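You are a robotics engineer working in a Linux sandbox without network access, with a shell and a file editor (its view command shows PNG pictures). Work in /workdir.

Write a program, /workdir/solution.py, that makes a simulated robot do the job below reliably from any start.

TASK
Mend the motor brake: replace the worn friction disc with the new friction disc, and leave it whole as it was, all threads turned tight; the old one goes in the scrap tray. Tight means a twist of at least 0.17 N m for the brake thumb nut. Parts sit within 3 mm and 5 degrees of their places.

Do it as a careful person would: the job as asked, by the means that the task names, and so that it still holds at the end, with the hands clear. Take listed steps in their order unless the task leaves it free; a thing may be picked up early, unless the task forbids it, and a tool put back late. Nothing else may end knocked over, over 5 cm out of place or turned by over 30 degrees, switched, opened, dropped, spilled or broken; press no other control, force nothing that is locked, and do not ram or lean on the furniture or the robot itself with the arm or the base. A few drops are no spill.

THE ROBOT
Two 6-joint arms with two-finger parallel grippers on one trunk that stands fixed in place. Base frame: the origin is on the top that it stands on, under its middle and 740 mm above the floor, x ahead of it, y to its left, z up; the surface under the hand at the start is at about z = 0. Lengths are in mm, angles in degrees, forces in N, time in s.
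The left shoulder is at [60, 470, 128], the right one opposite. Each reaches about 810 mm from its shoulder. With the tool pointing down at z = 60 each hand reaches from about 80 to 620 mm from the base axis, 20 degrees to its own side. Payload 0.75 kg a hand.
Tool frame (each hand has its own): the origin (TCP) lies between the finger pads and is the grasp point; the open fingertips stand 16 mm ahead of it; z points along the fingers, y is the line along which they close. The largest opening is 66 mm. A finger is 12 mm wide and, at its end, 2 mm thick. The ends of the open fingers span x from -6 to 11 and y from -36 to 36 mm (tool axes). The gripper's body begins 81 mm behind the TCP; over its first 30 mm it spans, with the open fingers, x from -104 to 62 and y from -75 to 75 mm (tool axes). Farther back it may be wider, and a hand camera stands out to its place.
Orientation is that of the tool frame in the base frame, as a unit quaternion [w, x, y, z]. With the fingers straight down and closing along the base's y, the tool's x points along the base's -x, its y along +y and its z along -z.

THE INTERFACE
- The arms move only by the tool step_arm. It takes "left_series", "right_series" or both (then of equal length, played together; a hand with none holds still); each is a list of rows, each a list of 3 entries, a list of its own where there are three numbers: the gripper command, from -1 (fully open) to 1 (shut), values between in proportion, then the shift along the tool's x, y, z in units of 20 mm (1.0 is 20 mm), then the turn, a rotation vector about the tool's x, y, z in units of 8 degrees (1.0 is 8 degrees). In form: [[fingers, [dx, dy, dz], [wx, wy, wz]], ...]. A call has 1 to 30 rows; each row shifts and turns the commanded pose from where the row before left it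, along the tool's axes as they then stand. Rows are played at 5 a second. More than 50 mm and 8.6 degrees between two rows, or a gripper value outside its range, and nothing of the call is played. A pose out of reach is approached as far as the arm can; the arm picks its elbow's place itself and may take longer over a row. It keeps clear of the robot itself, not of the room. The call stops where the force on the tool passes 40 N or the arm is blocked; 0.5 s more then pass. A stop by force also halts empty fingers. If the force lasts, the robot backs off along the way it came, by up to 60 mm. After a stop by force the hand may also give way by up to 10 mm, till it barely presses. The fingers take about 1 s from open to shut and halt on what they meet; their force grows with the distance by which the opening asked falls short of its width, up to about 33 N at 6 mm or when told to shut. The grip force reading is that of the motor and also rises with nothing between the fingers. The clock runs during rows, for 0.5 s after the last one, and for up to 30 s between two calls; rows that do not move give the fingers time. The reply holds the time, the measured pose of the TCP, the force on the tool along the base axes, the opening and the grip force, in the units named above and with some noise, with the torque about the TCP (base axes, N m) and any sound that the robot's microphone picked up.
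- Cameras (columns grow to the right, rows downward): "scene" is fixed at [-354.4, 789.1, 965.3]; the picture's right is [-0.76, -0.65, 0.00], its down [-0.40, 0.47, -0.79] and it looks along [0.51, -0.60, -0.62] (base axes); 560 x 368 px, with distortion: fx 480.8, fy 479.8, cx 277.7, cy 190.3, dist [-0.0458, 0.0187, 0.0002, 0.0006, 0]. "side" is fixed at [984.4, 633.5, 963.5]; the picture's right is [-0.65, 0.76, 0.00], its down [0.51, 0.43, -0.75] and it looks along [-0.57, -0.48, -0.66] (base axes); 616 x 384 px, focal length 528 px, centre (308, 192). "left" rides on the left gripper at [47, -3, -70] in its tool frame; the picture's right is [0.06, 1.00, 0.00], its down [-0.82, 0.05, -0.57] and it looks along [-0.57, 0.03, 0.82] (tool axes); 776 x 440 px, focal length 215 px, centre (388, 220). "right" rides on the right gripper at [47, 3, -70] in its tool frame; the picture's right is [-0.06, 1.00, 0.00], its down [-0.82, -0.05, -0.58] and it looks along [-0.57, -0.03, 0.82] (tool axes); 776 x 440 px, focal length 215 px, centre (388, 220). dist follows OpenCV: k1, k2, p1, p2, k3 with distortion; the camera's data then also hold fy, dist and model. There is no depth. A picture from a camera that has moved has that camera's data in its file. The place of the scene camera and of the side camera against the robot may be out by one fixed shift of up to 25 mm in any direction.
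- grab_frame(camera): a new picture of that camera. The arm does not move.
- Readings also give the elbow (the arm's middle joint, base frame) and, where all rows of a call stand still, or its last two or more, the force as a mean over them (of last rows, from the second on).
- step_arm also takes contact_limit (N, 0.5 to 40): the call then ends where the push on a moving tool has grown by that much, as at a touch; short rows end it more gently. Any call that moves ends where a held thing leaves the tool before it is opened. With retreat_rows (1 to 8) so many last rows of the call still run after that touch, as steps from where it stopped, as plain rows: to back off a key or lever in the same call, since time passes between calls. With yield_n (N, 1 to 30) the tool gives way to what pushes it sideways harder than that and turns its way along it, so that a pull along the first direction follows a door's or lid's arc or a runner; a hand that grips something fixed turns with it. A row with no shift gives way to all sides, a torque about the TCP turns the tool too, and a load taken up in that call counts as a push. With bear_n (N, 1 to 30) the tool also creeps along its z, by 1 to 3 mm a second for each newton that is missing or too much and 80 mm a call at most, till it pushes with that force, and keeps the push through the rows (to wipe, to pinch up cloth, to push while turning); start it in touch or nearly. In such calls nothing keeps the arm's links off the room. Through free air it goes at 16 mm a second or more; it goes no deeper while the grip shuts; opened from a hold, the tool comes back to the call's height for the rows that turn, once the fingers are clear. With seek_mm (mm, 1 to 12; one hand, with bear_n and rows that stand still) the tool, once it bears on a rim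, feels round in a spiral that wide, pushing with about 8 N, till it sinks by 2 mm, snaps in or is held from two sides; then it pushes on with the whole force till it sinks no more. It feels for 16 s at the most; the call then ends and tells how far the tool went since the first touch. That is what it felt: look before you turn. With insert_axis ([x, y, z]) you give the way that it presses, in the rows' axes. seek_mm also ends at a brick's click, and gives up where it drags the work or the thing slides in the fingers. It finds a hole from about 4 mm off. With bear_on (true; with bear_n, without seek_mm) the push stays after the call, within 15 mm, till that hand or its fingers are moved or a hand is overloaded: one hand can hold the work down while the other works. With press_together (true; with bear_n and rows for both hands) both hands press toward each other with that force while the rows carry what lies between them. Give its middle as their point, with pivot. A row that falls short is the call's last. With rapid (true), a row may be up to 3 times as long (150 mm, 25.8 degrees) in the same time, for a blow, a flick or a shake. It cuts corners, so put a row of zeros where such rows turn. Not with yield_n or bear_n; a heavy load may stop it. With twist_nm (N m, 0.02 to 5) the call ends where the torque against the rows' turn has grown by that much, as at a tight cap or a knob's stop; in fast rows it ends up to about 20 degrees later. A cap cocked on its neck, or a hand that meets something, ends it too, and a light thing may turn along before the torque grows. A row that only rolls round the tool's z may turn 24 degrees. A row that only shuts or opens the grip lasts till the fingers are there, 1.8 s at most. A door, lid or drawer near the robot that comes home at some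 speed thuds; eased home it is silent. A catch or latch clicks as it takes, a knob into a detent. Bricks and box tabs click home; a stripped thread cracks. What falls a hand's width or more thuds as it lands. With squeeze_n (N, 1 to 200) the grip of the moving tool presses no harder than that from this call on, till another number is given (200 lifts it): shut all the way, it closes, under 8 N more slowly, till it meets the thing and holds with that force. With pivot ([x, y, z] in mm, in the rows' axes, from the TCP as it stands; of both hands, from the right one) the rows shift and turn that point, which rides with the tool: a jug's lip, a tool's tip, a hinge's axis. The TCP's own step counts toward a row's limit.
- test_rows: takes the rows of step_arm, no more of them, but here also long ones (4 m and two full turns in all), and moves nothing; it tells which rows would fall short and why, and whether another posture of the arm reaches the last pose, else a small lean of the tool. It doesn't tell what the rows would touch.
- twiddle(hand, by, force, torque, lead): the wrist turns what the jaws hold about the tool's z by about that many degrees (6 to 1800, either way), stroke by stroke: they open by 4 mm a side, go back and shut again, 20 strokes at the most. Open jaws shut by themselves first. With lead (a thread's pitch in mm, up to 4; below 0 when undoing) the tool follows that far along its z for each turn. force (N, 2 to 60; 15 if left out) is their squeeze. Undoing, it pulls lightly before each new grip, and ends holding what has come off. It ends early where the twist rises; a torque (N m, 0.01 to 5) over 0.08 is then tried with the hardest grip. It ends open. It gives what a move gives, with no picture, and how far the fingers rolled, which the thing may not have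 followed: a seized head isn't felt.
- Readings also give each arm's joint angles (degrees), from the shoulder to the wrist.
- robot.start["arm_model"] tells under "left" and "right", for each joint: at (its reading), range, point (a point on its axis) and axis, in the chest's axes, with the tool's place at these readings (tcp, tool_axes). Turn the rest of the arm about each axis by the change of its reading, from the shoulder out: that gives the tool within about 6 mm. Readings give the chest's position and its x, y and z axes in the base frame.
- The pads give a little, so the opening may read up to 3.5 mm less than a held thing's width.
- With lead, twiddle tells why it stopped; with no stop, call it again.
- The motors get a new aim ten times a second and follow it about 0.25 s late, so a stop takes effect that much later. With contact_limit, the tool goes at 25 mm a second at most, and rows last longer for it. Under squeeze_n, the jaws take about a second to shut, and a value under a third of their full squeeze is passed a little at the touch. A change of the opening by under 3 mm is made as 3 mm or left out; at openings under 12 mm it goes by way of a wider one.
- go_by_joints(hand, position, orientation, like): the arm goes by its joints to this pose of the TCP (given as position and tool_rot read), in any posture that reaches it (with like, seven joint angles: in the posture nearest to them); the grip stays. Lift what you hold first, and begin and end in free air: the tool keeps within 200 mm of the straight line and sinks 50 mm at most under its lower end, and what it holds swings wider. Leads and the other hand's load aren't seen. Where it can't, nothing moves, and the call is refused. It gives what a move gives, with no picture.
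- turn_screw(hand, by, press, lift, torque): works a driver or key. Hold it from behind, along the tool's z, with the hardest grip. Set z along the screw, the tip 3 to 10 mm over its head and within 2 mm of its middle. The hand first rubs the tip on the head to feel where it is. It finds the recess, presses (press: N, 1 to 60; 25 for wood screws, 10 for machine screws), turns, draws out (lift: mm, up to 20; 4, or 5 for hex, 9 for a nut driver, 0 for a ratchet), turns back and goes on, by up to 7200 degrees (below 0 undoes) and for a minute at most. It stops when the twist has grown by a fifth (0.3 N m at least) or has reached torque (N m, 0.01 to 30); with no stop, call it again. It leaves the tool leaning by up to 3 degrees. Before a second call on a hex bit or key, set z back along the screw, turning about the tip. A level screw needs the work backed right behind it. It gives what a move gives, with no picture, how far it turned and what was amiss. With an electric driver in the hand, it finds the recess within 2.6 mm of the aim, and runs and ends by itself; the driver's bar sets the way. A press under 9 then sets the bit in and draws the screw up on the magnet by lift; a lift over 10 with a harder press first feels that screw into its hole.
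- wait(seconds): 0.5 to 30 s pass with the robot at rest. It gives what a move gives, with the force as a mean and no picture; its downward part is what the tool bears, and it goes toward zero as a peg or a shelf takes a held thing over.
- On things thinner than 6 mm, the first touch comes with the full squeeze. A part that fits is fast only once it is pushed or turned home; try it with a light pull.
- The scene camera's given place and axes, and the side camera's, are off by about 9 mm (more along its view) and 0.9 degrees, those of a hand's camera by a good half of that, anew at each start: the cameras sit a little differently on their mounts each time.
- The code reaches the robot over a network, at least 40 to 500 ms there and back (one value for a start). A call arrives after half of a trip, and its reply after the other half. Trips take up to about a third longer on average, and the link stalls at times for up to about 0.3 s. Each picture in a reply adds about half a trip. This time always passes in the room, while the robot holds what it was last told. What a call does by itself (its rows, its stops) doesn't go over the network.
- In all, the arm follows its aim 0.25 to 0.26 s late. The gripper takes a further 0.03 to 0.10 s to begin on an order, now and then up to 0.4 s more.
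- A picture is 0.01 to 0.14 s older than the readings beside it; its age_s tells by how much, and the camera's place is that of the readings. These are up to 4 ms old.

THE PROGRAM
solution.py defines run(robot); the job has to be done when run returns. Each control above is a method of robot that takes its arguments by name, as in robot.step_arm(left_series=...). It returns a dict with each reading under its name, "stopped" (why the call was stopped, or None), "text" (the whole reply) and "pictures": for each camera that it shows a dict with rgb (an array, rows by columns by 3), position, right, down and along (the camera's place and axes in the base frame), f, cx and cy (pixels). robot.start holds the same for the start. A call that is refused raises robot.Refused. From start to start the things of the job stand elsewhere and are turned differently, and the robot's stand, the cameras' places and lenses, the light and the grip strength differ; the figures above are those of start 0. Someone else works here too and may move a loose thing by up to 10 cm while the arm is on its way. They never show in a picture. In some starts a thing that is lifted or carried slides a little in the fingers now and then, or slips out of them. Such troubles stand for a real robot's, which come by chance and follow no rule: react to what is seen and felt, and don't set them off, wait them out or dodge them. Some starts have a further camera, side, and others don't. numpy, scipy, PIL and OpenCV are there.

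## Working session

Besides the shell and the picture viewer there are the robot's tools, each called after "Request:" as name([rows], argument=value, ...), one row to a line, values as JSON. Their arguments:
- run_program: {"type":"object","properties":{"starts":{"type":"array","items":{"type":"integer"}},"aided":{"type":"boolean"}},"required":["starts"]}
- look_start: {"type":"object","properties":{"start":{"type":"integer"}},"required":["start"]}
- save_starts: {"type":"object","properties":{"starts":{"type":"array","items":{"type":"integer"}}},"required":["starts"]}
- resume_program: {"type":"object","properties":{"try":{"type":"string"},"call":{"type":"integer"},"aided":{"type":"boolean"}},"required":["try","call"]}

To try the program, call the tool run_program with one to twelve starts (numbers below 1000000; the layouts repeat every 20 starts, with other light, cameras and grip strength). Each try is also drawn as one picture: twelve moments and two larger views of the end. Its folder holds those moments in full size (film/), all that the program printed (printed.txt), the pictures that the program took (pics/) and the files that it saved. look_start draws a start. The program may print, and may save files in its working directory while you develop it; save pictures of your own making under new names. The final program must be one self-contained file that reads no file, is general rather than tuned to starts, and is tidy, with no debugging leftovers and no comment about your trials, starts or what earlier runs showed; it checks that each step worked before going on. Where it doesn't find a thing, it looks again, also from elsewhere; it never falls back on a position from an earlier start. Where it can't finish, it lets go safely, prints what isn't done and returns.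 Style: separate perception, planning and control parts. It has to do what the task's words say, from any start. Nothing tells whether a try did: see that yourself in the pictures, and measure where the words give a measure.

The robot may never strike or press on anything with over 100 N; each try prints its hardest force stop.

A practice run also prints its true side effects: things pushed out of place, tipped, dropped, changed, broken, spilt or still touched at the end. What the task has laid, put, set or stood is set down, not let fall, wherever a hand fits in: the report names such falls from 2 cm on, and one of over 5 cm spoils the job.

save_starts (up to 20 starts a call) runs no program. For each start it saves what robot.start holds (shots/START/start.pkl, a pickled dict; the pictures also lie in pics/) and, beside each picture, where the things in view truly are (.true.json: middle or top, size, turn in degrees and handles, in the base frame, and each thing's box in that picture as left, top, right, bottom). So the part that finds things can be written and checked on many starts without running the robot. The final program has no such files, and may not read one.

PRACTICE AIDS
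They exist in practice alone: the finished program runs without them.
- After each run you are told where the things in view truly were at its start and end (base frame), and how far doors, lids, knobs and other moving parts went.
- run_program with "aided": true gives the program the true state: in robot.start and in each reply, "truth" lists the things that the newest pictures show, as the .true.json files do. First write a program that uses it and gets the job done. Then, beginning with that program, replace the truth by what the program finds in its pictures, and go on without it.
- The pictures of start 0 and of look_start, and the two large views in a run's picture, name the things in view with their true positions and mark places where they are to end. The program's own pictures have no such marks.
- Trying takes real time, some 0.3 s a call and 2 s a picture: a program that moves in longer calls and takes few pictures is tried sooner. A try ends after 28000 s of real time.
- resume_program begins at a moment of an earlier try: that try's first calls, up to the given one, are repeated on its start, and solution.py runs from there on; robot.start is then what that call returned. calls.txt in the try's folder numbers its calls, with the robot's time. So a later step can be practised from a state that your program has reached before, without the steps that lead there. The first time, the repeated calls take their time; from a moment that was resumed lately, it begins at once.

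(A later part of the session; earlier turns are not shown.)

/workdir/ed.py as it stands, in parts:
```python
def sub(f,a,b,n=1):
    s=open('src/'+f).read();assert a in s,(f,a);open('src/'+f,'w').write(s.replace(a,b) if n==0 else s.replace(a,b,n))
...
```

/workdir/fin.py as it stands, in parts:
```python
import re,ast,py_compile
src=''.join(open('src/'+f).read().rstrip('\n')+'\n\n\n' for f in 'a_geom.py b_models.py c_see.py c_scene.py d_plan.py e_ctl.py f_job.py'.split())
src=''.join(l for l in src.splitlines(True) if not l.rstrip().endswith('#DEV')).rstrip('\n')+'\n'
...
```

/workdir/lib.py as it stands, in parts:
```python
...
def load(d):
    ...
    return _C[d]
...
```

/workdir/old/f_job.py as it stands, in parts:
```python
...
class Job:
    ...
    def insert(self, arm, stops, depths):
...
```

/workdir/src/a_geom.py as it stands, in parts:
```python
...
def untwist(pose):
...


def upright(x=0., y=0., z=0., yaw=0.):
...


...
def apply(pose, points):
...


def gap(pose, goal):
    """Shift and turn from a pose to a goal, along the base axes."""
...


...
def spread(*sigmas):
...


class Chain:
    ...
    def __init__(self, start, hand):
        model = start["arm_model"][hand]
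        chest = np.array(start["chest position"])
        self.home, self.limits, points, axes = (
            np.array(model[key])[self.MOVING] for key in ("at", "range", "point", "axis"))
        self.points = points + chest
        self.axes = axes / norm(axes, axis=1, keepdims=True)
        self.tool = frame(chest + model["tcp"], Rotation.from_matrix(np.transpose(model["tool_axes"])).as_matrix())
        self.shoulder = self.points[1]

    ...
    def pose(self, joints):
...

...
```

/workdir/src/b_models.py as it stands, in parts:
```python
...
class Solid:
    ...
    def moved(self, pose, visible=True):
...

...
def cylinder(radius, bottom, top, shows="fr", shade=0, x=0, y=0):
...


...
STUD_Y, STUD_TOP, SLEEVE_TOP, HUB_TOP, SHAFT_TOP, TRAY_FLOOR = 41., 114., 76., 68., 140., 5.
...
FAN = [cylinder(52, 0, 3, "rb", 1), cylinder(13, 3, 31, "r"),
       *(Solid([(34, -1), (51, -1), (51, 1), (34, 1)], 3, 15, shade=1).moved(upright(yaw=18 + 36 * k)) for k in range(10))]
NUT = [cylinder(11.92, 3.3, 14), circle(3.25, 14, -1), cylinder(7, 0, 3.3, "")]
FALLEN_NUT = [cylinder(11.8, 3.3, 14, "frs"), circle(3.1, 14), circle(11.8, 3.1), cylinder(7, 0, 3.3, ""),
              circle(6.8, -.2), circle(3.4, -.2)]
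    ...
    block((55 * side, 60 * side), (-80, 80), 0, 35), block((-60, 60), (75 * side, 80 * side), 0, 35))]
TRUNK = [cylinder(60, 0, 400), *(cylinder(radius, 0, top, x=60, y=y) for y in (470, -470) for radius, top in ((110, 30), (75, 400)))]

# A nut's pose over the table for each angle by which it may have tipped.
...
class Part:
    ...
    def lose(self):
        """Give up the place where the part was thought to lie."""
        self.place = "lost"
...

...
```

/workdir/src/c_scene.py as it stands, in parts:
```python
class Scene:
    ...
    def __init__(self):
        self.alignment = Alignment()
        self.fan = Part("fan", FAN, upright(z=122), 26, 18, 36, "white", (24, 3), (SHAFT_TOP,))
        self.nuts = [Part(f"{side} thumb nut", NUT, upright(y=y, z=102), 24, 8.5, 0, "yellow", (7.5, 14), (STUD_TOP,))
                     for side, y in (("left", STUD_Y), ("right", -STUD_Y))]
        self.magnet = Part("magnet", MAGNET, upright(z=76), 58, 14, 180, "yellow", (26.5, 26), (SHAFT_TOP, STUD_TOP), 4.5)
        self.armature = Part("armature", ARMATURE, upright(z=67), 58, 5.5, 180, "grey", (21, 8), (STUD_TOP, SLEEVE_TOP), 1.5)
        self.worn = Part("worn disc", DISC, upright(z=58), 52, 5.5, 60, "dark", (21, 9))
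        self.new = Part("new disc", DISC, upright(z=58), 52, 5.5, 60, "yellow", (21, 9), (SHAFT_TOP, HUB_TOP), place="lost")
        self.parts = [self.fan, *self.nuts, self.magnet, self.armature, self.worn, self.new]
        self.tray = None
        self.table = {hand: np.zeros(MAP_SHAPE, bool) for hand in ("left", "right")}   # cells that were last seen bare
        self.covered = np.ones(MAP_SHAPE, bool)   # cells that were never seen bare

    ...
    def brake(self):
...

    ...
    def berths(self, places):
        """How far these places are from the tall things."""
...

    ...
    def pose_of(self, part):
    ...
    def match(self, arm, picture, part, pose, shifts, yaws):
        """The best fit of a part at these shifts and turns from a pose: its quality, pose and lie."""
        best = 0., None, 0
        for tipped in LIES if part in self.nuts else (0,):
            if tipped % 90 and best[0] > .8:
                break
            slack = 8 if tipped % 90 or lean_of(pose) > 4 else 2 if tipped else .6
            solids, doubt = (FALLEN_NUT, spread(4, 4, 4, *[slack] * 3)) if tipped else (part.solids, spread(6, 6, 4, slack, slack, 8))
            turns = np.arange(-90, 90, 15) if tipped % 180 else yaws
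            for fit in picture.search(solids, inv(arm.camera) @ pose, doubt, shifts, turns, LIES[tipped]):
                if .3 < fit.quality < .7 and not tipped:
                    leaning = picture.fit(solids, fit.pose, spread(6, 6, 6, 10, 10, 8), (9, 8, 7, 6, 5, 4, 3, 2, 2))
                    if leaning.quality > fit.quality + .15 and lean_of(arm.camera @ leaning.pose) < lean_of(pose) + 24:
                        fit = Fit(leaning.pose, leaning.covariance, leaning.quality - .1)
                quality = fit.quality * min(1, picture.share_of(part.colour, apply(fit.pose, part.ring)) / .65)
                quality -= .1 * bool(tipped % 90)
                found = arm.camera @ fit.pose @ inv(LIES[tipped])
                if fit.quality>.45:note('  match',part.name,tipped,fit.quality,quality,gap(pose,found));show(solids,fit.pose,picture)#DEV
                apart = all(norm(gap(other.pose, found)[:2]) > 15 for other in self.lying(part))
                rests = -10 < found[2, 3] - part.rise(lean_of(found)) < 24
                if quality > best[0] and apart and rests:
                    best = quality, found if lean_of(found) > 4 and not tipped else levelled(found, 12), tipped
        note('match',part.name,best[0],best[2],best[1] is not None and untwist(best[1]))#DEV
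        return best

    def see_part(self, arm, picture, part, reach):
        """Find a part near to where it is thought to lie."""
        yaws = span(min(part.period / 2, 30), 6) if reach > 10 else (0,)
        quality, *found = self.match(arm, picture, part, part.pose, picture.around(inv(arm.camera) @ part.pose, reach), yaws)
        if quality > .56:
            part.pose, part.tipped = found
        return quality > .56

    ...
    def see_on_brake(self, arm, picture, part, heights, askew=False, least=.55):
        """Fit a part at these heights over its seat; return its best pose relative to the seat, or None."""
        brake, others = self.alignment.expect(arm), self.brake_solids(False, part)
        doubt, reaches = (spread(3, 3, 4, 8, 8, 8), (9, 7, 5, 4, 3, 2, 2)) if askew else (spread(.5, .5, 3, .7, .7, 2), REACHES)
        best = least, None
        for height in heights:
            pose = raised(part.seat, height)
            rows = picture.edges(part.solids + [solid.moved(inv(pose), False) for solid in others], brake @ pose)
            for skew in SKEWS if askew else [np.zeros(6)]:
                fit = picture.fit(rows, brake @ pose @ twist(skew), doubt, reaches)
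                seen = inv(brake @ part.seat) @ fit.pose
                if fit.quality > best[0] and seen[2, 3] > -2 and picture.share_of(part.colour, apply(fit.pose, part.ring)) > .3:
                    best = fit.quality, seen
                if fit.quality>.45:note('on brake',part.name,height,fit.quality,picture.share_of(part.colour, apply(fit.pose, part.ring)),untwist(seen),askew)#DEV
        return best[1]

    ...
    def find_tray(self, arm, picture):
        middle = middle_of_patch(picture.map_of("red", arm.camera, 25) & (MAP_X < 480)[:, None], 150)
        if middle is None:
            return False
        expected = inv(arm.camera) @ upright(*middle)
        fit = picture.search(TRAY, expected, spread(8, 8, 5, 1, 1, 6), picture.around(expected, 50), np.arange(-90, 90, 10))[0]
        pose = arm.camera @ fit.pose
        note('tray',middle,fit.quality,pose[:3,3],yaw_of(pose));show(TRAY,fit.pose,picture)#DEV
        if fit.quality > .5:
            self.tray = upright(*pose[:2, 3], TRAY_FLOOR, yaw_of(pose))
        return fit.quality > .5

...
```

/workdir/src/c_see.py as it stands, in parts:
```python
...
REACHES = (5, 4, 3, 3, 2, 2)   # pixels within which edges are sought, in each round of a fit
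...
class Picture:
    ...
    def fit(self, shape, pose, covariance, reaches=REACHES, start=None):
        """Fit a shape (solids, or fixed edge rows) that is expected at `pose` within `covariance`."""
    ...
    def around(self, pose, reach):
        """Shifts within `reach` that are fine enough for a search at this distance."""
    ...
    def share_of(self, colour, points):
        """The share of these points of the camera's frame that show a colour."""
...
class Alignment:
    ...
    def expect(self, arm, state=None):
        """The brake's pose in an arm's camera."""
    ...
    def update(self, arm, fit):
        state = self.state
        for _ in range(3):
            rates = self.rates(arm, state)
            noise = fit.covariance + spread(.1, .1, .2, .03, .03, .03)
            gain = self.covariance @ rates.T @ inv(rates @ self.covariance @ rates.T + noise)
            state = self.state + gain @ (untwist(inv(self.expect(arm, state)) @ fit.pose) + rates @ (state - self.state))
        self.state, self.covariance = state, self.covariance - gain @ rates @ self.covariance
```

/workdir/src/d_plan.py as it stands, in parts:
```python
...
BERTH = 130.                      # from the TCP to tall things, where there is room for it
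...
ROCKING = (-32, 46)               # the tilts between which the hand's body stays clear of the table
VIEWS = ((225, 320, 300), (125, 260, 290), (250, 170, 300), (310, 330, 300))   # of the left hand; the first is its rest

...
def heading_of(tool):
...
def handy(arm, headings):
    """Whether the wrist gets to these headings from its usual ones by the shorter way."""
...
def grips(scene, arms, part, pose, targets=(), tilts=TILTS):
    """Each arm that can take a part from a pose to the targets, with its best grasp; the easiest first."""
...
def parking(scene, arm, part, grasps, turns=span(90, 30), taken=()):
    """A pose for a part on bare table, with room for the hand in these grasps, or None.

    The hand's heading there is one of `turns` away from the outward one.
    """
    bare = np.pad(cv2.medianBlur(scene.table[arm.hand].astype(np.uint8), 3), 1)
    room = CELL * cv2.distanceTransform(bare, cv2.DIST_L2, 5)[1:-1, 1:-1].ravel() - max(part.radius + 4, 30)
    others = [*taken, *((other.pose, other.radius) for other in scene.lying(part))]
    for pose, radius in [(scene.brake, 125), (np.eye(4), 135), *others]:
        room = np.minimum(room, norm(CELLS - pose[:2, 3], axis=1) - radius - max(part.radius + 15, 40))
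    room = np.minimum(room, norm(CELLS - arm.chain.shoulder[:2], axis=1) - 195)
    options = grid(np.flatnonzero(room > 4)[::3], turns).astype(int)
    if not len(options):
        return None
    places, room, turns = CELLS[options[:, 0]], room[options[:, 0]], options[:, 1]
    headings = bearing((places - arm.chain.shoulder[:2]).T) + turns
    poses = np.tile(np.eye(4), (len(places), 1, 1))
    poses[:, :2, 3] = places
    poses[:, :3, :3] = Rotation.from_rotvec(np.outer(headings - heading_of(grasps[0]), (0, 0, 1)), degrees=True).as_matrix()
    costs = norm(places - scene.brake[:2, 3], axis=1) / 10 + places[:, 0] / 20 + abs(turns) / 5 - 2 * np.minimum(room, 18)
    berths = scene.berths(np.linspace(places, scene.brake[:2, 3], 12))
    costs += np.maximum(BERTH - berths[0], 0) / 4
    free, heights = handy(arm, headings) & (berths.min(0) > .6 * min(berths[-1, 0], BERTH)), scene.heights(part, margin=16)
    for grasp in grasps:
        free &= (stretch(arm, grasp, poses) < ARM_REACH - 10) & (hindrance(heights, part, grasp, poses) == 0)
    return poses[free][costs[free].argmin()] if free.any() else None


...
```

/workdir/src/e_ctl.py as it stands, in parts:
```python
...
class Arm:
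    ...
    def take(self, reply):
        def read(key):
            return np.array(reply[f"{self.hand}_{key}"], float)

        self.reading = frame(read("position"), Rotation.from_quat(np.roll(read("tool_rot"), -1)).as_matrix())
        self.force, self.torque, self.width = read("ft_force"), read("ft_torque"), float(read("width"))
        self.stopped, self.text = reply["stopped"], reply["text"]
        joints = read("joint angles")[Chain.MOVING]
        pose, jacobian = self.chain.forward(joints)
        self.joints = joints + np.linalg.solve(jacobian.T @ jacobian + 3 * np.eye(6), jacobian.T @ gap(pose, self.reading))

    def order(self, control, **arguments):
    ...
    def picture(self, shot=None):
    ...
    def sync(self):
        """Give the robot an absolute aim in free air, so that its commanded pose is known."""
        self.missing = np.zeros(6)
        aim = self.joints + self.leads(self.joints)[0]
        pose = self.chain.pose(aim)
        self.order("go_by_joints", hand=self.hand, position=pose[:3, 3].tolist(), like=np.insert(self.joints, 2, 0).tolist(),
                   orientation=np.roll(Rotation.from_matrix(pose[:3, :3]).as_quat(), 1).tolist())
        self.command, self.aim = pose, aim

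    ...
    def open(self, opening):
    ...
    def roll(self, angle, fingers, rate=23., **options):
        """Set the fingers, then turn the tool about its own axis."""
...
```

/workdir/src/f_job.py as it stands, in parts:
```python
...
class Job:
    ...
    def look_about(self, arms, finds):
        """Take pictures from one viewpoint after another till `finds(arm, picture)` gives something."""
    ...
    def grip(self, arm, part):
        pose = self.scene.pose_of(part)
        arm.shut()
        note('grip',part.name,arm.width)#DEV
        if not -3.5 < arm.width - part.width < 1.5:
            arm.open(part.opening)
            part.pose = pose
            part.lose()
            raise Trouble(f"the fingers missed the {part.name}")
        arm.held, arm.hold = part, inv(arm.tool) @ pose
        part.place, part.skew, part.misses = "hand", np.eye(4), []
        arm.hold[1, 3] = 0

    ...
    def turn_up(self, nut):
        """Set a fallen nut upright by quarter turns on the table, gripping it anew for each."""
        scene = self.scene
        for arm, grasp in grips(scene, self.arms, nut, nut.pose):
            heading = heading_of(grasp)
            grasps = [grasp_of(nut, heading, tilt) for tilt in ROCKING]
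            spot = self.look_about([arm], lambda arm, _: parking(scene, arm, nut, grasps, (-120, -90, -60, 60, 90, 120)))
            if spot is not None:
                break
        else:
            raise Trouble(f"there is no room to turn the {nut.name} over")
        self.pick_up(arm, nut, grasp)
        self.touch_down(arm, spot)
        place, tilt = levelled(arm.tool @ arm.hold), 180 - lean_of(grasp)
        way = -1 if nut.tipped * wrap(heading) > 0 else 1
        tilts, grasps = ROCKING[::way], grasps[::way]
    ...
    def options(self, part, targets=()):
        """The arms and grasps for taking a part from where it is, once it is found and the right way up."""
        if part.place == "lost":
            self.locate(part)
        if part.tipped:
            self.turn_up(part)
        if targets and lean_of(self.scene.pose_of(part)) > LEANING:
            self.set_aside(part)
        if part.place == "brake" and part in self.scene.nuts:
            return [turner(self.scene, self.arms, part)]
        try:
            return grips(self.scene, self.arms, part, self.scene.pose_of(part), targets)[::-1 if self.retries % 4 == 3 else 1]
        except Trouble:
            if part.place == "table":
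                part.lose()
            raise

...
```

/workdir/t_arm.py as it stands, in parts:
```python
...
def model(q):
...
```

```bash
cd /workdir && cat > /tmp/tidy.py <<'EOF'
from ed import *
sub('a_geom.py','''        self.home, self.limits, points, axes = (
            np.array(model[key])[self.MOVING] for key in ("at", "range", "point", "axis"))
''','''        self.home, points, axes = (np.array(model[key])[self.MOVING] for key in ("at", "point", "axis"))
''')
sub('b_models.py','''3, 15, shade=1).moved(upright(yaw=18 + 36 * k)) for k in range(10))]''','''3, 15, shade=1).moved(upright(yaw=yaw))
         for yaw in range(18, 360, 36))]''')
sub('b_models.py','''TRUNK = [cylinder(60, 0, 400), *(cylinder''','''TRUNK = [cylinder(60, 0, 400),
         *(cylinder''')
sub('c_see.py','''            state = self.state + gain @ (untwist(inv(self.expect(arm, state)) @ fit.pose) + rates @ (state - self.state))
''','''            surprise = untwist(inv(self.expect(arm, state)) @ fit.pose)
            state = self.state + gain @ (surprise + rates @ (state - self.state))
''')
sub('c_scene.py','''(26.5, 26), (SHAFT_TOP, STUD_TOP), 4.5)''','''(26.5, 26),
                           (SHAFT_TOP, STUD_TOP), 4.5)''')
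sub('c_scene.py','''(21, 8), (STUD_TOP, SLEEVE_TOP), 1.5)''','''(21, 8),
                             (STUD_TOP, SLEEVE_TOP), 1.5)''')
sub('c_scene.py','''(21, 9), (SHAFT_TOP, HUB_TOP), place="lost")''','''(21, 9),
                        (SHAFT_TOP, HUB_TOP), place="lost")''')
sub('c_scene.py','''            solids, doubt = (FALLEN_NUT, spread(4, 4, 4, *[slack] * 3)) if tipped else (part.solids, spread(6, 6, 4, slack, slack, 8))
''','''            solids = FALLEN_NUT if tipped else part.solids
            doubt = spread(4, 4, 4, slack, slack, slack) if tipped else spread(6, 6, 4, slack, slack, 8)
''')
sub('c_scene.py','''        quality, *found = self.match(arm, picture, part, part.pose, picture.around(inv(arm.camera) @ part.pose, reach), yaws)
''','''        shifts = picture.around(inv(arm.camera) @ part.pose, reach)
        quality, *found = self.match(arm, picture, part, part.pose, shifts, yaws)
''')
sub('c_scene.py','''        doubt, reaches = (spread(3, 3, 4, 8, 8, 8), (9, 7, 5, 4, 3, 2, 2)) if askew else (spread(.5, .5, 3, .7, .7, 2), REACHES)
''','''        doubt = spread(3, 3, 4, 8, 8, 8) if askew else spread(.5, .5, 3, .7, .7, 2)
        reaches = (9, 7, 5, 4, 3, 2, 2) if askew else REACHES
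''')
sub('c_scene.py','''                if fit.quality > best[0] and seen[2, 3] > -2 and picture.share_of(part.colour, apply(fit.pose, part.ring)) > .3:
''','''                if (fit.quality > best[0] and seen[2, 3] > -2
                        and picture.share_of(part.colour, apply(fit.pose, part.ring)) > .3):
''')
sub('c_scene.py','''picture.around(expected, 50), np.arange(-90, 90, 10))[0]''','''picture.around(expected, 50),
                             np.arange(-90, 90, 10))[0]''')
sub('d_plan.py','''    poses[:, :3, :3] = Rotation.from_rotvec(np.outer(headings - heading_of(grasps[0]), (0, 0, 1)), degrees=True).as_matrix()
    costs = norm(places - scene.brake[:2, 3], axis=1) / 10 + places[:, 0] / 20 + abs(turns) / 5 - 2 * np.minimum(room, 18)
''','''    yaws = headings - heading_of(grasps[0])
    poses[:, :3, :3] = Rotation.from_rotvec(np.outer(yaws, (0, 0, 1)), degrees=True).as_matrix()
    costs = norm(places - scene.brake[:2, 3], axis=1) / 10 + places[:, 0] / 20
    costs += abs(turns) / 5 - 2 * np.minimum(room, 18)
''')
sub('d_plan.py','''    free, heights = handy(arm, headings) & (berths.min(0) > .6 * min(berths[-1, 0], BERTH)), scene.heights(part, margin=16)
''','''    free = handy(arm, headings) & (berths.min(0) > .6 * min(berths[-1, 0], BERTH))
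    heights = scene.heights(part, margin=16)
''')
sub('e_ctl.py','''        self.joints = joints + np.linalg.solve(jacobian.T @ jacobian + 3 * np.eye(6), jacobian.T @ gap(pose, self.reading))
''','''        error = gap(pose, self.reading)
        self.joints = joints + np.linalg.solve(jacobian.T @ jacobian + 3 * np.eye(6), jacobian.T @ error)
''')
sub('e_ctl.py','''position=pose[:3, 3].tolist(), like=np.insert(self.joints, 2, 0).tolist(),
                   orientation=np.roll(Rotation.from_matrix(pose[:3, :3]).as_quat(), 1).tolist())''','''position=pose[:3, 3].tolist(),
                   orientation=np.roll(Rotation.from_matrix(pose[:3, :3]).as_quat(), 1).tolist(),
                   like=np.insert(self.joints, 2, 0).tolist())''')
sub('f_job.py','''            spot = self.look_about([arm], lambda arm, _: parking(scene, arm, nut, grasps, (-120, -90, -60, 60, 90, 120)))
''','''            spot = self.look_about([arm], lambda arm, _: parking(scene, arm, nut, grasps, SIDEWAYS))
''')
sub('d_plan.py','''VIEWS = (''','''SIDEWAYS = (-120, -90, -60, 60, 90, 120)   # headings off the outward one at which the wrist can rock that far
VIEWS = (''')
sub('f_job.py','''            return grips(self.scene, self.arms, part, self.scene.pose_of(part), targets)[::-1 if self.retries % 4 == 3 else 1]
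''','''            options = grips(self.scene, self.arms, part, self.scene.pose_of(part), targets)
''')
sub('f_job.py','''                part.lose()
            raise

''','''                part.lose()
            raise
        return options[::-1] if self.retries % 4 == 3 else options

''')
EOF
PYTHONPATH=/workdir python3 /tmp/tidy.py && python3 fin.py && grep -n "def options" -A 22 solution.py; grep -n "limits" src/*.py
```

```text
1749 lines; longest 120 ; over 120: 0
1614:    def options(self, part, targets=()):
1615-        """The arms and grasps for taking a part from where it is, once it is found and the right way up."""
1616-        if part.place == "lost":
1617-            self.locate(part)
1618-        if part.tipped:
1619-            self.turn_up(part)
1620-        if targets and lean_of(self.scene.pose_of(part)) > LEANING:
1621-            self.set_aside(part)
1622-        if part.place == "brake" and part in self.scene.nuts:
1623-            return [turner(self.scene, self.arms, part)]
1624-        try:
1625-            options = grips(self.scene, self.arms, part, self.scene.pose_of(part), targets)
1626-        except Trouble:
1627-            if part.place == "table":
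1628-                part.lose()
1629-            raise
1630-        return options[::-1] if self.retries % 4 == 3 else options
1631-
1632-    def take(self, arm, part, grasp):
1633-        (self.take_off if part.place == "brake" else self.pick_up)(arm, part, grasp)
1634-
1635-    def fetch(self, part, target):
1636-        """Have a part in a hand that can bring it to `target`."""
```

Request:
run_program(starts=[200,201,202,203,204,205,206,207,208,209,210,211])

```text
start 200: the program ran to its end; ended at 1317 s after 655 calls; force stops 0; side effects: none; picture: runs/032_start200/film.png
truly, at the start (base frame, mm): new friction disc middle [295.0, 200.0, 17.0], turned -76.0 degrees; brake armature middle [295.0, 0.0, 71.0], turned -90.0 degrees; brake magnet middle [295.0, 0.0, 89.0], turned -90.0 degrees; brake thumb nut middle [295.0, 41.0, 109.0], turned -90.0 degrees; brake thumb nut middle [295.0, -41.0, 109.0], turned -90.0 degrees; white brake fan middle [295.0, 0.0, 138.0], turned -90.0 degrees; worn friction disc middle [295.0, 0.0, 63.0], turned -90.0 degrees; scrap top [295.0, -250.0, 5.0], turned -90.0 degrees; scrap tray middle [295.0, -250.0, 18.0], turned -90.0 degrees; brake leaflet middle [513.0, 271.0, 133.0], turned -85.0 degrees
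truly, at the end (base frame, mm): new friction disc middle [295.0, 0.0, 63.0], turned -150.0 degrees; brake armature middle [295.0, 0.0, 71.0], turned -90.0 degrees; brake magnet middle [295.0, -1.0, 89.0], turned -90.0 degrees; brake thumb nut middle [295.0, 41.0, 109.0], turned 161.0 degrees; brake thumb nut middle [295.0, -41.0, 109.0], turned 173.0 degrees; white brake fan middle [295.0, 0.0, 138.0], turned -90.0 degrees; worn friction disc middle [299.0, -251.0, 10.0], turned -138.0 degrees; scrap top [295.0, -250.0, 5.0], turned -90.0 degrees; scrap tray middle [295.0, -250.0, 18.0], turned -90.0 degrees; brake leaflet middle [513.0, 271.0, 133.0], turned -85.0 degrees

start 201: the program ran to its end; ended at 1552 s after 801 calls; force stops 1, the hardest at 42 N; side effects: none; picture: runs/032_start201/film.png
truly, at the start (base frame, mm): new friction disc middle [300.0, 201.0, 17.0], turned -71.0 degrees; brake armature middle [295.0, 0.0, 71.0], turned -90.0 degrees; brake magnet middle [295.0, 0.0, 89.0], turned -90.0 degrees; brake thumb nut middle [295.0, 41.0, 109.0], turned -90.0 degrees; brake thumb nut middle [295.0, -41.0, 109.0], turned -90.0 degrees; white brake fan middle [295.0, 0.0, 138.0], turned -90.0 degrees; worn friction disc middle [295.0, 0.0, 63.0], turned -90.0 degrees; scrap top [295.0, -250.0, 5.0], turned -90.0 degrees; scrap tray middle [295.0, -250.0, 18.0], turned -90.0 degrees; brake leaflet middle [519.0, 102.0, 133.0], turned -95.0 degrees
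truly, at the end (base frame, mm): new friction disc middle [295.0, 0.0, 63.0], turned -90.0 degrees; brake armature middle [295.0, 0.0, 71.0], turned -91.0 degrees; brake magnet middle [295.0, 0.0, 89.0], turned -90.0 degrees; brake thumb nut middle [295.0, 41.0, 109.0], turned 160.0 degrees; brake thumb nut middle [295.0, -41.0, 109.0], turned 174.0 degrees; white brake fan middle [295.0, 0.0, 138.0], turned -90.0 degrees; worn friction disc middle [293.0, -246.0, 10.0], turned -135.0 degrees; scrap top [297.0, -252.0, 5.0], turned -90.0 degrees; scrap tray middle [297.0, -252.0, 18.0], turned -90.0 degrees; brake leaflet middle [519.0, 102.0, 133.0], turned -95.0 degrees
Trouble: the armature has left the fingers.
Trouble: the right thumb nut has left the fingers.
Trouble: the right arm was stopped: stopped in row 3 (right hand): the force on the tool passed its limit at 42 N (the readings are from after the stop); the commanded pose is now the measured one.
Trouble: the right thumb nut lies another way than it seemed.

start 202: the program ran to its end; ended at 1331 s after 697 calls; force stops 0; side effects: none; picture: runs/032_start202/film.png
truly, at the start (base frame, mm): new friction disc middle [245.0, 200.0, 17.0], turned -76.0 degrees; brake armature middle [245.0, 0.0, 71.0], turned -90.0 degrees; brake magnet middle [245.0, 0.0, 89.0], turned -90.0 degrees; brake thumb nut middle [245.0, 41.0, 109.0], turned -90.0 degrees; brake thumb nut middle [245.0, -41.0, 109.0], turned -90.0 degrees; white brake fan middle [245.0, 0.0, 138.0], turned -90.0 degrees; worn friction disc middle [245.0, 0.0, 63.0], turned -90.0 degrees; scrap top [245.0, -250.0, 5.0], turned -90.0 degrees; scrap tray middle [245.0, -250.0, 18.0], turned -90.0 degrees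; brake leaflet middle [503.0, 243.0, 133.0], turned -105.0 degrees
truly, at the end (base frame, mm): new friction disc middle [245.0, 0.0, 63.0], turned -90.0 degrees; brake armature middle [245.0, 0.0, 71.0], turned -90.0 degrees; brake magnet middle [245.0, 0.0, 89.0], turned -90.0 degrees; brake thumb nut middle [245.0, 41.0, 109.0], turned -154.0 degrees; brake thumb nut middle [245.0, -41.0, 109.0], turned -109.0 degrees; white brake fan middle [245.0, 0.0, 138.0], turned -90.0 degrees; worn friction disc middle [243.0, -245.0, 10.0], turned -130.0 degrees; scrap top [245.0, -249.0, 5.0], turned -90.0 degrees; scrap tray middle [245.0, -249.0, 18.0], turned -90.0 degrees; brake leaflet middle [503.0, 243.0, 133.0], turned -105.0 degrees
Trouble: the left thumb nut is not where it was.

start 203: the program ran to its end; ended at 1487 s after 699 calls; force stops 0; side effects: none; picture: runs/032_start203/film.png
truly, at the start (base frame, mm): new friction disc middle [295.0, 200.0, 17.0], turned -76.0 degrees; brake armature middle [295.0, 0.0, 71.0], turned -90.0 degrees; brake magnet middle [295.0, 0.0, 89.0], turned -90.0 degrees; brake thumb nut middle [295.0, 41.0, 109.0], turned -90.0 degrees; brake thumb nut middle [295.0, -41.0, 109.0], turned -90.0 degrees; white brake fan middle [295.0, 0.0, 138.0], turned -90.0 degrees; worn friction disc middle [295.0, 0.0, 63.0], turned -90.0 degrees; scrap top [295.0, -250.0, 5.0], turned -90.0 degrees; scrap tray middle [295.0, -250.0, 18.0], turned -90.0 degrees; brake leaflet middle [629.0, 117.0, 133.0], turned -79.0 degrees
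truly, at the end (base frame, mm): new friction disc middle [295.0, 0.0, 63.0], turned -90.0 degrees; brake armature middle [295.0, -1.0, 71.0], turned -90.0 degrees; brake magnet middle [295.0, -1.0, 89.0], turned -90.0 degrees; brake thumb nut middle [295.0, 41.0, 109.0], turned -158.0 degrees; brake thumb nut middle [295.0, -41.0, 109.0], turned -127.0 degrees; white brake fan middle [295.0, 0.0, 138.0], turned -90.0 degrees; worn friction disc middle [292.0, -244.0, 10.0], turned -138.0 degrees; scrap top [293.0, -248.0, 5.0], turned -90.0 degrees; scrap tray middle [293.0, -248.0, 18.0], turned -90.0 degrees

start 204: the program ran to its end; ended at 1341 s after 654 calls; force stops 0; side effects: none; picture: runs/032_start204/film.png
truly, at the start (base frame, mm): new friction disc middle [297.0, 198.0, 17.0], turned -76.0 degrees; brake armature middle [295.0, 0.0, 71.0], turned -90.0 degrees; brake magnet middle [295.0, 0.0, 89.0], turned -90.0 degrees; brake thumb nut middle [295.0, 41.0, 109.0], turned -90.0 degrees; brake thumb nut middle [295.0, -41.0, 109.0], turned -90.0 degrees; white brake fan middle [295.0, 0.0, 138.0], turned -90.0 degrees; worn friction disc middle [295.0, 0.0, 63.0], turned -90.0 degrees; scrap top [295.0, -250.0, 5.0], turned -90.0 degrees; scrap tray middle [295.0, -250.0, 18.0], turned -90.0 degrees; brake leaflet middle [542.0, 255.0, 133.0], turned -89.0 degrees
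truly, at the end (base frame, mm): new friction disc middle [295.0, 0.0, 63.0], turned -90.0 degrees; brake armature middle [295.0, 0.0, 71.0], turned -90.0 degrees; brake magnet middle [295.0, 0.0, 89.0], turned -90.0 degrees; brake thumb nut middle [295.0, 41.0, 109.0], turned -142.0 degrees; brake thumb nut middle [295.0, -41.0, 109.0], turned -135.0 degrees; white brake fan middle [295.0, 0.0, 138.0], turned -90.0 degrees; worn friction disc middle [295.0, -246.0, 10.0], turned -137.0 degrees; scrap top [298.0, -252.0, 5.0], turned -90.0 degrees; scrap tray middle [298.0, -252.0, 18.0], turned -90.0 degrees; brake leaflet middle [542.0, 255.0, 133.0], turned -89.0 degrees

start 205: the program ran to its end; ended at 1348 s after 709 calls; force stops 0; side effects: none; picture: runs/032_start205/film.png
truly, at the start (base frame, mm): new friction disc middle [242.0, 249.0, 17.0], turned -75.0 degrees; brake armature middle [245.0, 50.0, 71.0], turned -90.0 degrees; brake magnet middle [245.0, 50.0, 89.0], turned -90.0 degrees; brake thumb nut middle [245.0, 91.0, 109.0], turned -90.0 degrees; brake thumb nut middle [245.0, 9.0, 109.0], turned -90.0 degrees; white brake fan middle [245.0, 50.0, 138.0], turned -90.0 degrees; worn friction disc middle [245.0, 50.0, 63.0], turned -90.0 degrees; scrap top [245.0, -200.0, 5.0], turned -90.0 degrees; scrap tray middle [245.0, -200.0, 18.0], turned -90.0 degrees; brake leaflet middle [540.0, 161.0, 133.0], turned -110.0 degrees
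truly, at the end (base frame, mm): new friction disc middle [245.0, 50.0, 63.0], turned -90.0 degrees; brake armature middle [245.0, 50.0, 71.0], turned -90.0 degrees; brake magnet middle [245.0, 51.0, 89.0], turned -90.0 degrees; brake thumb nut middle [245.0, 91.0, 109.0], turned -172.0 degrees; brake thumb nut middle [245.0, 9.0, 109.0], turned -124.0 degrees; white brake fan middle [245.0, 50.0, 138.0], turned -90.0 degrees; worn friction disc middle [250.0, -202.0, 10.0], turned -124.0 degrees; scrap top [246.0, -199.0, 5.0], turned -90.0 degrees; scrap tray middle [246.0, -199.0, 18.0], turned -90.0 degrees; brake leaflet middle [540.0, 161.0, 133.0], turned -110.0 degrees
Trouble: the armature has left the fingers.

start 206: the program ran to its end; ended at 1306 s after 684 calls; force stops 0; side effects: none; picture: runs/032_start206/film.png
truly, at the start (base frame, mm): new friction disc middle [301.0, 147.0, 17.0], turned -75.0 degrees; brake armature middle [295.0, -50.0, 71.0], turned -90.0 degrees; brake magnet middle [295.0, -50.0, 89.0], turned -90.0 degrees; brake thumb nut middle [295.0, -9.0, 109.0], turned -90.0 degrees; brake thumb nut middle [295.0, -91.0, 109.0], turned -90.0 degrees; white brake fan middle [295.0, -50.0, 138.0], turned -90.0 degrees; worn friction disc middle [295.0, -50.0, 63.0], turned -90.0 degrees; scrap top [295.0, -300.0, 5.0], turned -90.0 degrees; scrap tray middle [295.0, -300.0, 18.0], turned -90.0 degrees; brake leaflet middle [507.0, 184.0, 133.0], turned -96.0 degrees
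truly, at the end (base frame, mm): new friction disc middle [295.0, -50.0, 63.0], turned -89.0 degrees; brake armature middle [295.0, -50.0, 71.0], turned -90.0 degrees; brake magnet middle [296.0, -50.0, 89.0], turned -90.0 degrees; brake thumb nut middle [295.0, -9.0, 109.0], turned -157.0 degrees; brake thumb nut middle [295.0, -91.0, 109.0], turned -160.0 degrees; white brake fan middle [295.0, -50.0, 138.0], turned -90.0 degrees; worn friction disc middle [303.0, -302.0, 10.0], turned -146.0 degrees; scrap top [295.0, -300.0, 5.0], turned -90.0 degrees; scrap tray middle [295.0, -300.0, 18.0], turned -90.0 degrees; brake leaflet middle [507.0, 184.0, 133.0], turned -96.0 degrees

start 207: the program ran to its end; ended at 1366 s after 690 calls; force stops 0; side effects: none; picture: runs/032_start207/film.png
truly, at the start (base frame, mm): new friction disc middle [202.0, 303.0, 17.0], turned -76.0 degrees; brake armature middle [195.0, 100.0, 71.0], turned -90.0 degrees; brake magnet middle [195.0, 100.0, 89.0], turned -90.0 degrees; brake thumb nut middle [195.0, 141.0, 109.0], turned -90.0 degrees; brake thumb nut middle [195.0, 59.0, 109.0], turned -90.0 degrees; white brake fan middle [195.0, 100.0, 138.0], turned -90.0 degrees; worn friction disc middle [195.0, 100.0, 63.0], turned -90.0 degrees; scrap top [195.0, -150.0, 5.0], turned -90.0 degrees; brake leaflet middle [428.0, 245.0, 133.0], turned -106.0 degrees; hex nut middle [515.0, -503.0, 11.0], turned -80.0 degrees; slot nut middle [515.0, -378.0, 15.0], turned -80.0 degrees; slot nut middle [535.0, -424.0, 15.0], turned -53.0 degrees; hex nut middle [535.0, -549.0, 11.0], turned -53.0 degrees; parts bin middle [565.0, -525.0, 40.0], turned -90.0 degrees; parts bin middle [565.0, -400.0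, 40.0], turned -90.0 degrees; hex nut middle [575.0, -513.0, 11.0], turned -68.0 degrees
truly, at the end (base frame, mm): new friction disc middle [195.0, 100.0, 63.0], turned -150.0 degrees; brake armature middle [195.0, 100.0, 71.0], turned -90.0 degrees; brake magnet middle [195.0, 99.0, 89.0], turned 90.0 degrees; brake thumb nut middle [195.0, 141.0, 109.0], turned 175.0 degrees; brake thumb nut middle [195.0, 59.0, 109.0], turned 179.0 degrees; white brake fan middle [195.0, 100.0, 138.0], turned -90.0 degrees; worn friction disc middle [194.0, -144.0, 10.0], turned -112.0 degrees; scrap top [195.0, -148.0, 5.0], turned -90.0 degrees; brake leaflet middle [428.0, 245.0, 133.0], turned -106.0 degrees; scrap tray middle [195.0, -148.0, 18.0], turned -90.0 degrees; slot nut middle [515.0, -378.0, 15.0], turned -80.0 degrees; slot nut middle [535.0, -424.0, 15.0], turned -53.0 degrees

start 208: the program ran to its end; ended at 1586 s after 689 calls; force stops 0; side effects: none; picture: runs/032_start208/film.png
truly, at the start (base frame, mm): new friction disc middle [294.0, 153.0, 17.0], turned -75.0 degrees; brake armature middle [295.0, -50.0, 71.0], turned -90.0 degrees; brake magnet middle [295.0, -50.0, 89.0], turned -90.0 degrees; brake thumb nut middle [295.0, -9.0, 109.0], turned -90.0 degrees; brake thumb nut middle [295.0, -91.0, 109.0], turned -90.0 degrees; white brake fan middle [295.0, -50.0, 138.0], turned -90.0 degrees; scrap top [295.0, -300.0, 5.0], turned -90.0 degrees; scrap tray middle [295.0, -300.0, 18.0], turned -90.0 degrees; brake leaflet middle [590.0, 70.0, 133.0], turned -74.0 degrees
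truly, at the end (base frame, mm): new friction disc middle [295.0, -50.0, 63.0], turned -90.0 degrees; brake armature middle [295.0, -50.0, 71.0], turned -91.0 degrees; brake magnet middle [295.0, -50.0, 89.0], turned -90.0 degrees; brake thumb nut middle [295.0, -9.0, 109.0], turned -113.0 degrees; brake thumb nut middle [295.0, -91.0, 109.0], turned -148.0 degrees; white brake fan middle [295.0, -50.0, 138.0], turned -90.0 degrees; worn friction disc middle [302.0, -303.0, 10.0], turned -146.0 degrees; scrap top [295.0, -299.0, 5.0], turned -90.0 degrees; scrap tray middle [295.0, -299.0, 18.0], turned -90.0 degrees

start 209: the program ran to its end; ended at 1441 s after 690 calls; force stops 0; side effects: none; picture: runs/032_start209/film.png
truly, at the start (base frame, mm): new friction disc middle [292.0, 203.0, 17.0], turned -74.0 degrees; brake armature middle [295.0, 0.0, 71.0], turned -90.0 degrees; brake magnet middle [295.0, 0.0, 89.0], turned -90.0 degrees; brake thumb nut middle [295.0, 41.0, 109.0], turned -90.0 degrees; brake thumb nut middle [295.0, -41.0, 109.0], turned -90.0 degrees; white brake fan middle [295.0, 0.0, 138.0], turned -90.0 degrees; worn friction disc middle [295.0, 0.0, 63.0], turned -90.0 degrees; scrap top [295.0, -250.0, 5.0], turned -90.0 degrees; scrap tray middle [295.0, -250.0, 18.0], turned -90.0 degrees; brake leaflet middle [601.0, 167.0, 133.0], turned -73.0 degrees
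truly, at the end (base frame, mm): new friction disc middle [295.0, 0.0, 63.0], turned -91.0 degrees; brake armature middle [295.0, 0.0, 71.0], turned -90.0 degrees; brake magnet middle [295.0, 0.0, 89.0], turned -90.0 degrees; brake thumb nut middle [295.0, 41.0, 109.0], turned -141.0 degrees; brake thumb nut middle [295.0, -41.0, 109.0], turned -118.0 degrees; white brake fan middle [295.0, 0.0, 138.0], turned -90.0 degrees; worn friction disc middle [293.0, -244.0, 10.0], turned -137.0 degrees; scrap top [296.0, -250.0, 5.0], turned -90.0 degrees; scrap tray middle [296.0, -250.0, 18.0], turned -90.0 degrees
Trouble: the magnet is not where it was.

start 210: the program ran to its end; ended at 1251 s after 659 calls; force stops 0; side effects: none; picture: runs/032_start210/film.png
truly, at the start (base frame, mm): new friction disc middle [292.0, 145.0, 17.0], turned -78.0 degrees; brake armature middle [295.0, -50.0, 71.0], turned -90.0 degrees; brake magnet middle [295.0, -50.0, 89.0], turned -90.0 degrees; brake thumb nut middle [295.0, -9.0, 109.0], turned -90.0 degrees; brake thumb nut middle [295.0, -91.0, 109.0], turned -90.0 degrees; white brake fan middle [295.0, -50.0, 138.0], turned -90.0 degrees; worn friction disc middle [295.0, -50.0, 63.0], turned -90.0 degrees; scrap top [295.0, -300.0, 5.0], turned -90.0 degrees; scrap tray middle [295.0, -300.0, 18.0], turned -90.0 degrees; brake leaflet middle [493.0, 121.0, 133.0], turned -89.0 degrees
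truly, at the end (base frame, mm): new friction disc middle [295.0, -50.0, 63.0], turned -150.0 degrees; brake armature middle [295.0, -50.0, 71.0], turned -90.0 degrees; brake magnet middle [294.0, -50.0, 89.0], turned -90.0 degrees; brake thumb nut middle [295.0, -9.0, 109.0], turned 174.0 degrees; brake thumb nut middle [295.0, -91.0, 109.0], turned -114.0 degrees; white brake fan middle [295.0, -50.0, 138.0], turned -90.0 degrees; worn friction disc middle [292.0, -292.0, 10.0], turned -148.0 degrees; scrap top [293.0, -298.0, 5.0], turned -90.0 degrees; scrap tray middle [293.0, -298.0, 18.0], turned -90.0 degrees; brake leaflet middle [493.0, 121.0, 133.0], turned -89.0 degrees

start 211: the program ran to its end; ended at 1339 s after 668 calls; force stops 0; side effects: none; picture: runs/032_start211/film.png
truly, at the start (base frame, mm): new friction disc middle [296.0, 194.0, 17.0], turned -84.0 degrees; brake armature middle [295.0, 0.0, 71.0], turned -90.0 degrees; brake magnet middle [295.0, 0.0, 89.0], turned -90.0 degrees; brake thumb nut middle [295.0, 41.0, 109.0], turned -90.0 degrees; brake thumb nut middle [295.0, -41.0, 109.0], turned -90.0 degrees; white brake fan middle [295.0, 0.0, 138.0], turned -90.0 degrees; worn friction disc middle [295.0, 0.0, 63.0], turned -90.0 degrees; scrap top [295.0, -250.0, 5.0], turned -90.0 degrees; scrap tray middle [295.0, -250.0, 18.0], turned -90.0 degrees; brake leaflet middle [530.0, 95.0, 133.0], turned -101.0 degrees
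truly, at the end (base frame, mm): new friction disc middle [295.0, 0.0, 63.0], turned -150.0 degrees; brake armature middle [295.0, 0.0, 71.0], turned -90.0 degrees; brake magnet middle [295.0, 0.0, 89.0], turned -90.0 degrees; brake thumb nut middle [295.0, 41.0, 109.0], turned 175.0 degrees; brake thumb nut middle [295.0, -41.0, 109.0], turned -100.0 degrees; white brake fan middle [295.0, 0.0, 138.0], turned -90.0 degrees; worn friction disc middle [293.0, -244.0, 10.0], turned -138.0 degrees; scrap top [296.0, -250.0, 5.0], turned -90.0 degrees; scrap tray middle [296.0, -250.0, 18.0], turned -90.0 degrees; brake leaflet middle [530.0, 95.0, 133.0], turned -101.0 degrees
```

```bash
cd /workdir && ls runs/032_start207 runs/032_start207/film && for s in 200 201 202 203 204 205 206 207 208 209 210 211; do echo "== $s"; cat runs/032_start$s/printed.txt; done; python3 -c "
import json;d=json.load(open('shots/0/pics/000_scene.true.json')) if __import__('os').path.exists('shots/0/pics/000_scene.true.json') else None
print(d)"; ls shots | head -30
```

```text
runs/032_start207:
calls.txt
film
film.png
pics
printed.txt
solution.py

runs/032_start207/film:
00_0s.png
01_54s.png
02_92s.png
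03_149s.png
04_212s.png
05_332s.png
06_461s.png
07_673s.png
08_789s.png
09_971s.png
10_1138s.png
11_1366s.png
== 200
== 201
Trouble: the armature has left the fingers.
Trouble: the right thumb nut has left the fingers.
Trouble: the right arm was stopped: stopped in row 3 (right hand): the force on the tool passed its limit at 42 N (the readings are from after the stop); the commanded pose is now the measured one.
Trouble: the right thumb nut lies another way than it seemed.
== 202
Trouble: the left thumb nut is not where it was.
== 203
== 204
== 205
Trouble: the armature has left the fingers.
== 206
== 207
== 208
== 209
Trouble: the magnet is not where it was.
== 210
== 211
{'time_s': 0.0, 'things': [{'name': 'new friction disc', 'centre': [295.0, 200.0, 17.0], 'size': [52.0, 52.0, 9.0], 'yaw': -76.0, 'tilt': 0, 'foot_top_z': [12.0, 21.0], 'box': [236, 263, 245, 279]}, {'name': 'brake armature', 'centre': [295.0, 0.0, 71.0], 'size': [101.0, 58.0, 8.0], 'yaw': -90.0, 'tilt': 0, 'foot_top_z': [67.0, 75.0], 'box': [270, 217, 294, 228]}, {'name': 'brake magnet', 'centre': [295.0, 0.0, 89.0], 'size': [99.0, 58.0, 26.0], 'yaw': -90.0, 'tilt': 0, 'foot_top_z': [76.0, 102.0], 'box': [270, 213, 294, 225]}, {'name': 'brake thumb nut', 'centre': [295.0, 41.0, 109.0], 'size': [24.0, 24.0, 14.0], 'yaw': -90.0, 'tilt': 0, 'foot_top_z': [102.0, 116.0], 'box': [269, 211, 278, 218]}, {'name': 'brake thumb nut', 'centre': [295.0, -41.0, 109.0], 'size': [24.0, 24.0, 14.0], 'yaw': -90.0, 'tilt': 0, 'foot_top_z': [102.0, 116.0]}, {'name': 'white brake fan', 'centre': [295.0, 0.0, 138.0], 'size': [104.0, 104.0, 32.0], 'yaw': -90.0, 'tilt': 0, 'foot_top_z': [122.0, 154.0], 'box': [264, 188, 302, 215]}, {'name': 'worn friction disc', 'centre': [295.0, 0.0, 63.0], 'size': [52.0, 52.0, 9.0], 'yaw':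 -90.0, 'tilt': 0, 'foot_top_z': [58.0, 67.0], 'box': [278, 222, 292, 226]}, {'name': 'scrap', 'top': [295.0, -250.0, 5.0], 'size': [148.0, 108.0], 'yaw': -90.0}, {'name': 'scrap tray', 'centre': [295.0, -250.0, 18.0], 'size': [160.0, 120.0, 35.0], 'yaw': -90.0, 'tilt': 0, 'foot_top_z': [0.0, 35.0], 'box': [301, 168, 363, 215]}, {'name': 'brake leaflet', 'centre': [513.0, 271.0, 133.0], 'size': [420.0, 193.0, 265.0], 'yaw': -85.0, 'tilt': 0, 'foot_top_z': [0.0, 265.0], 'box': [60, 134, 216, 318]}]}
0
1
10
11
12
13
14
15
16
17
18
19
2
3
4
5
6
7
8
9
```

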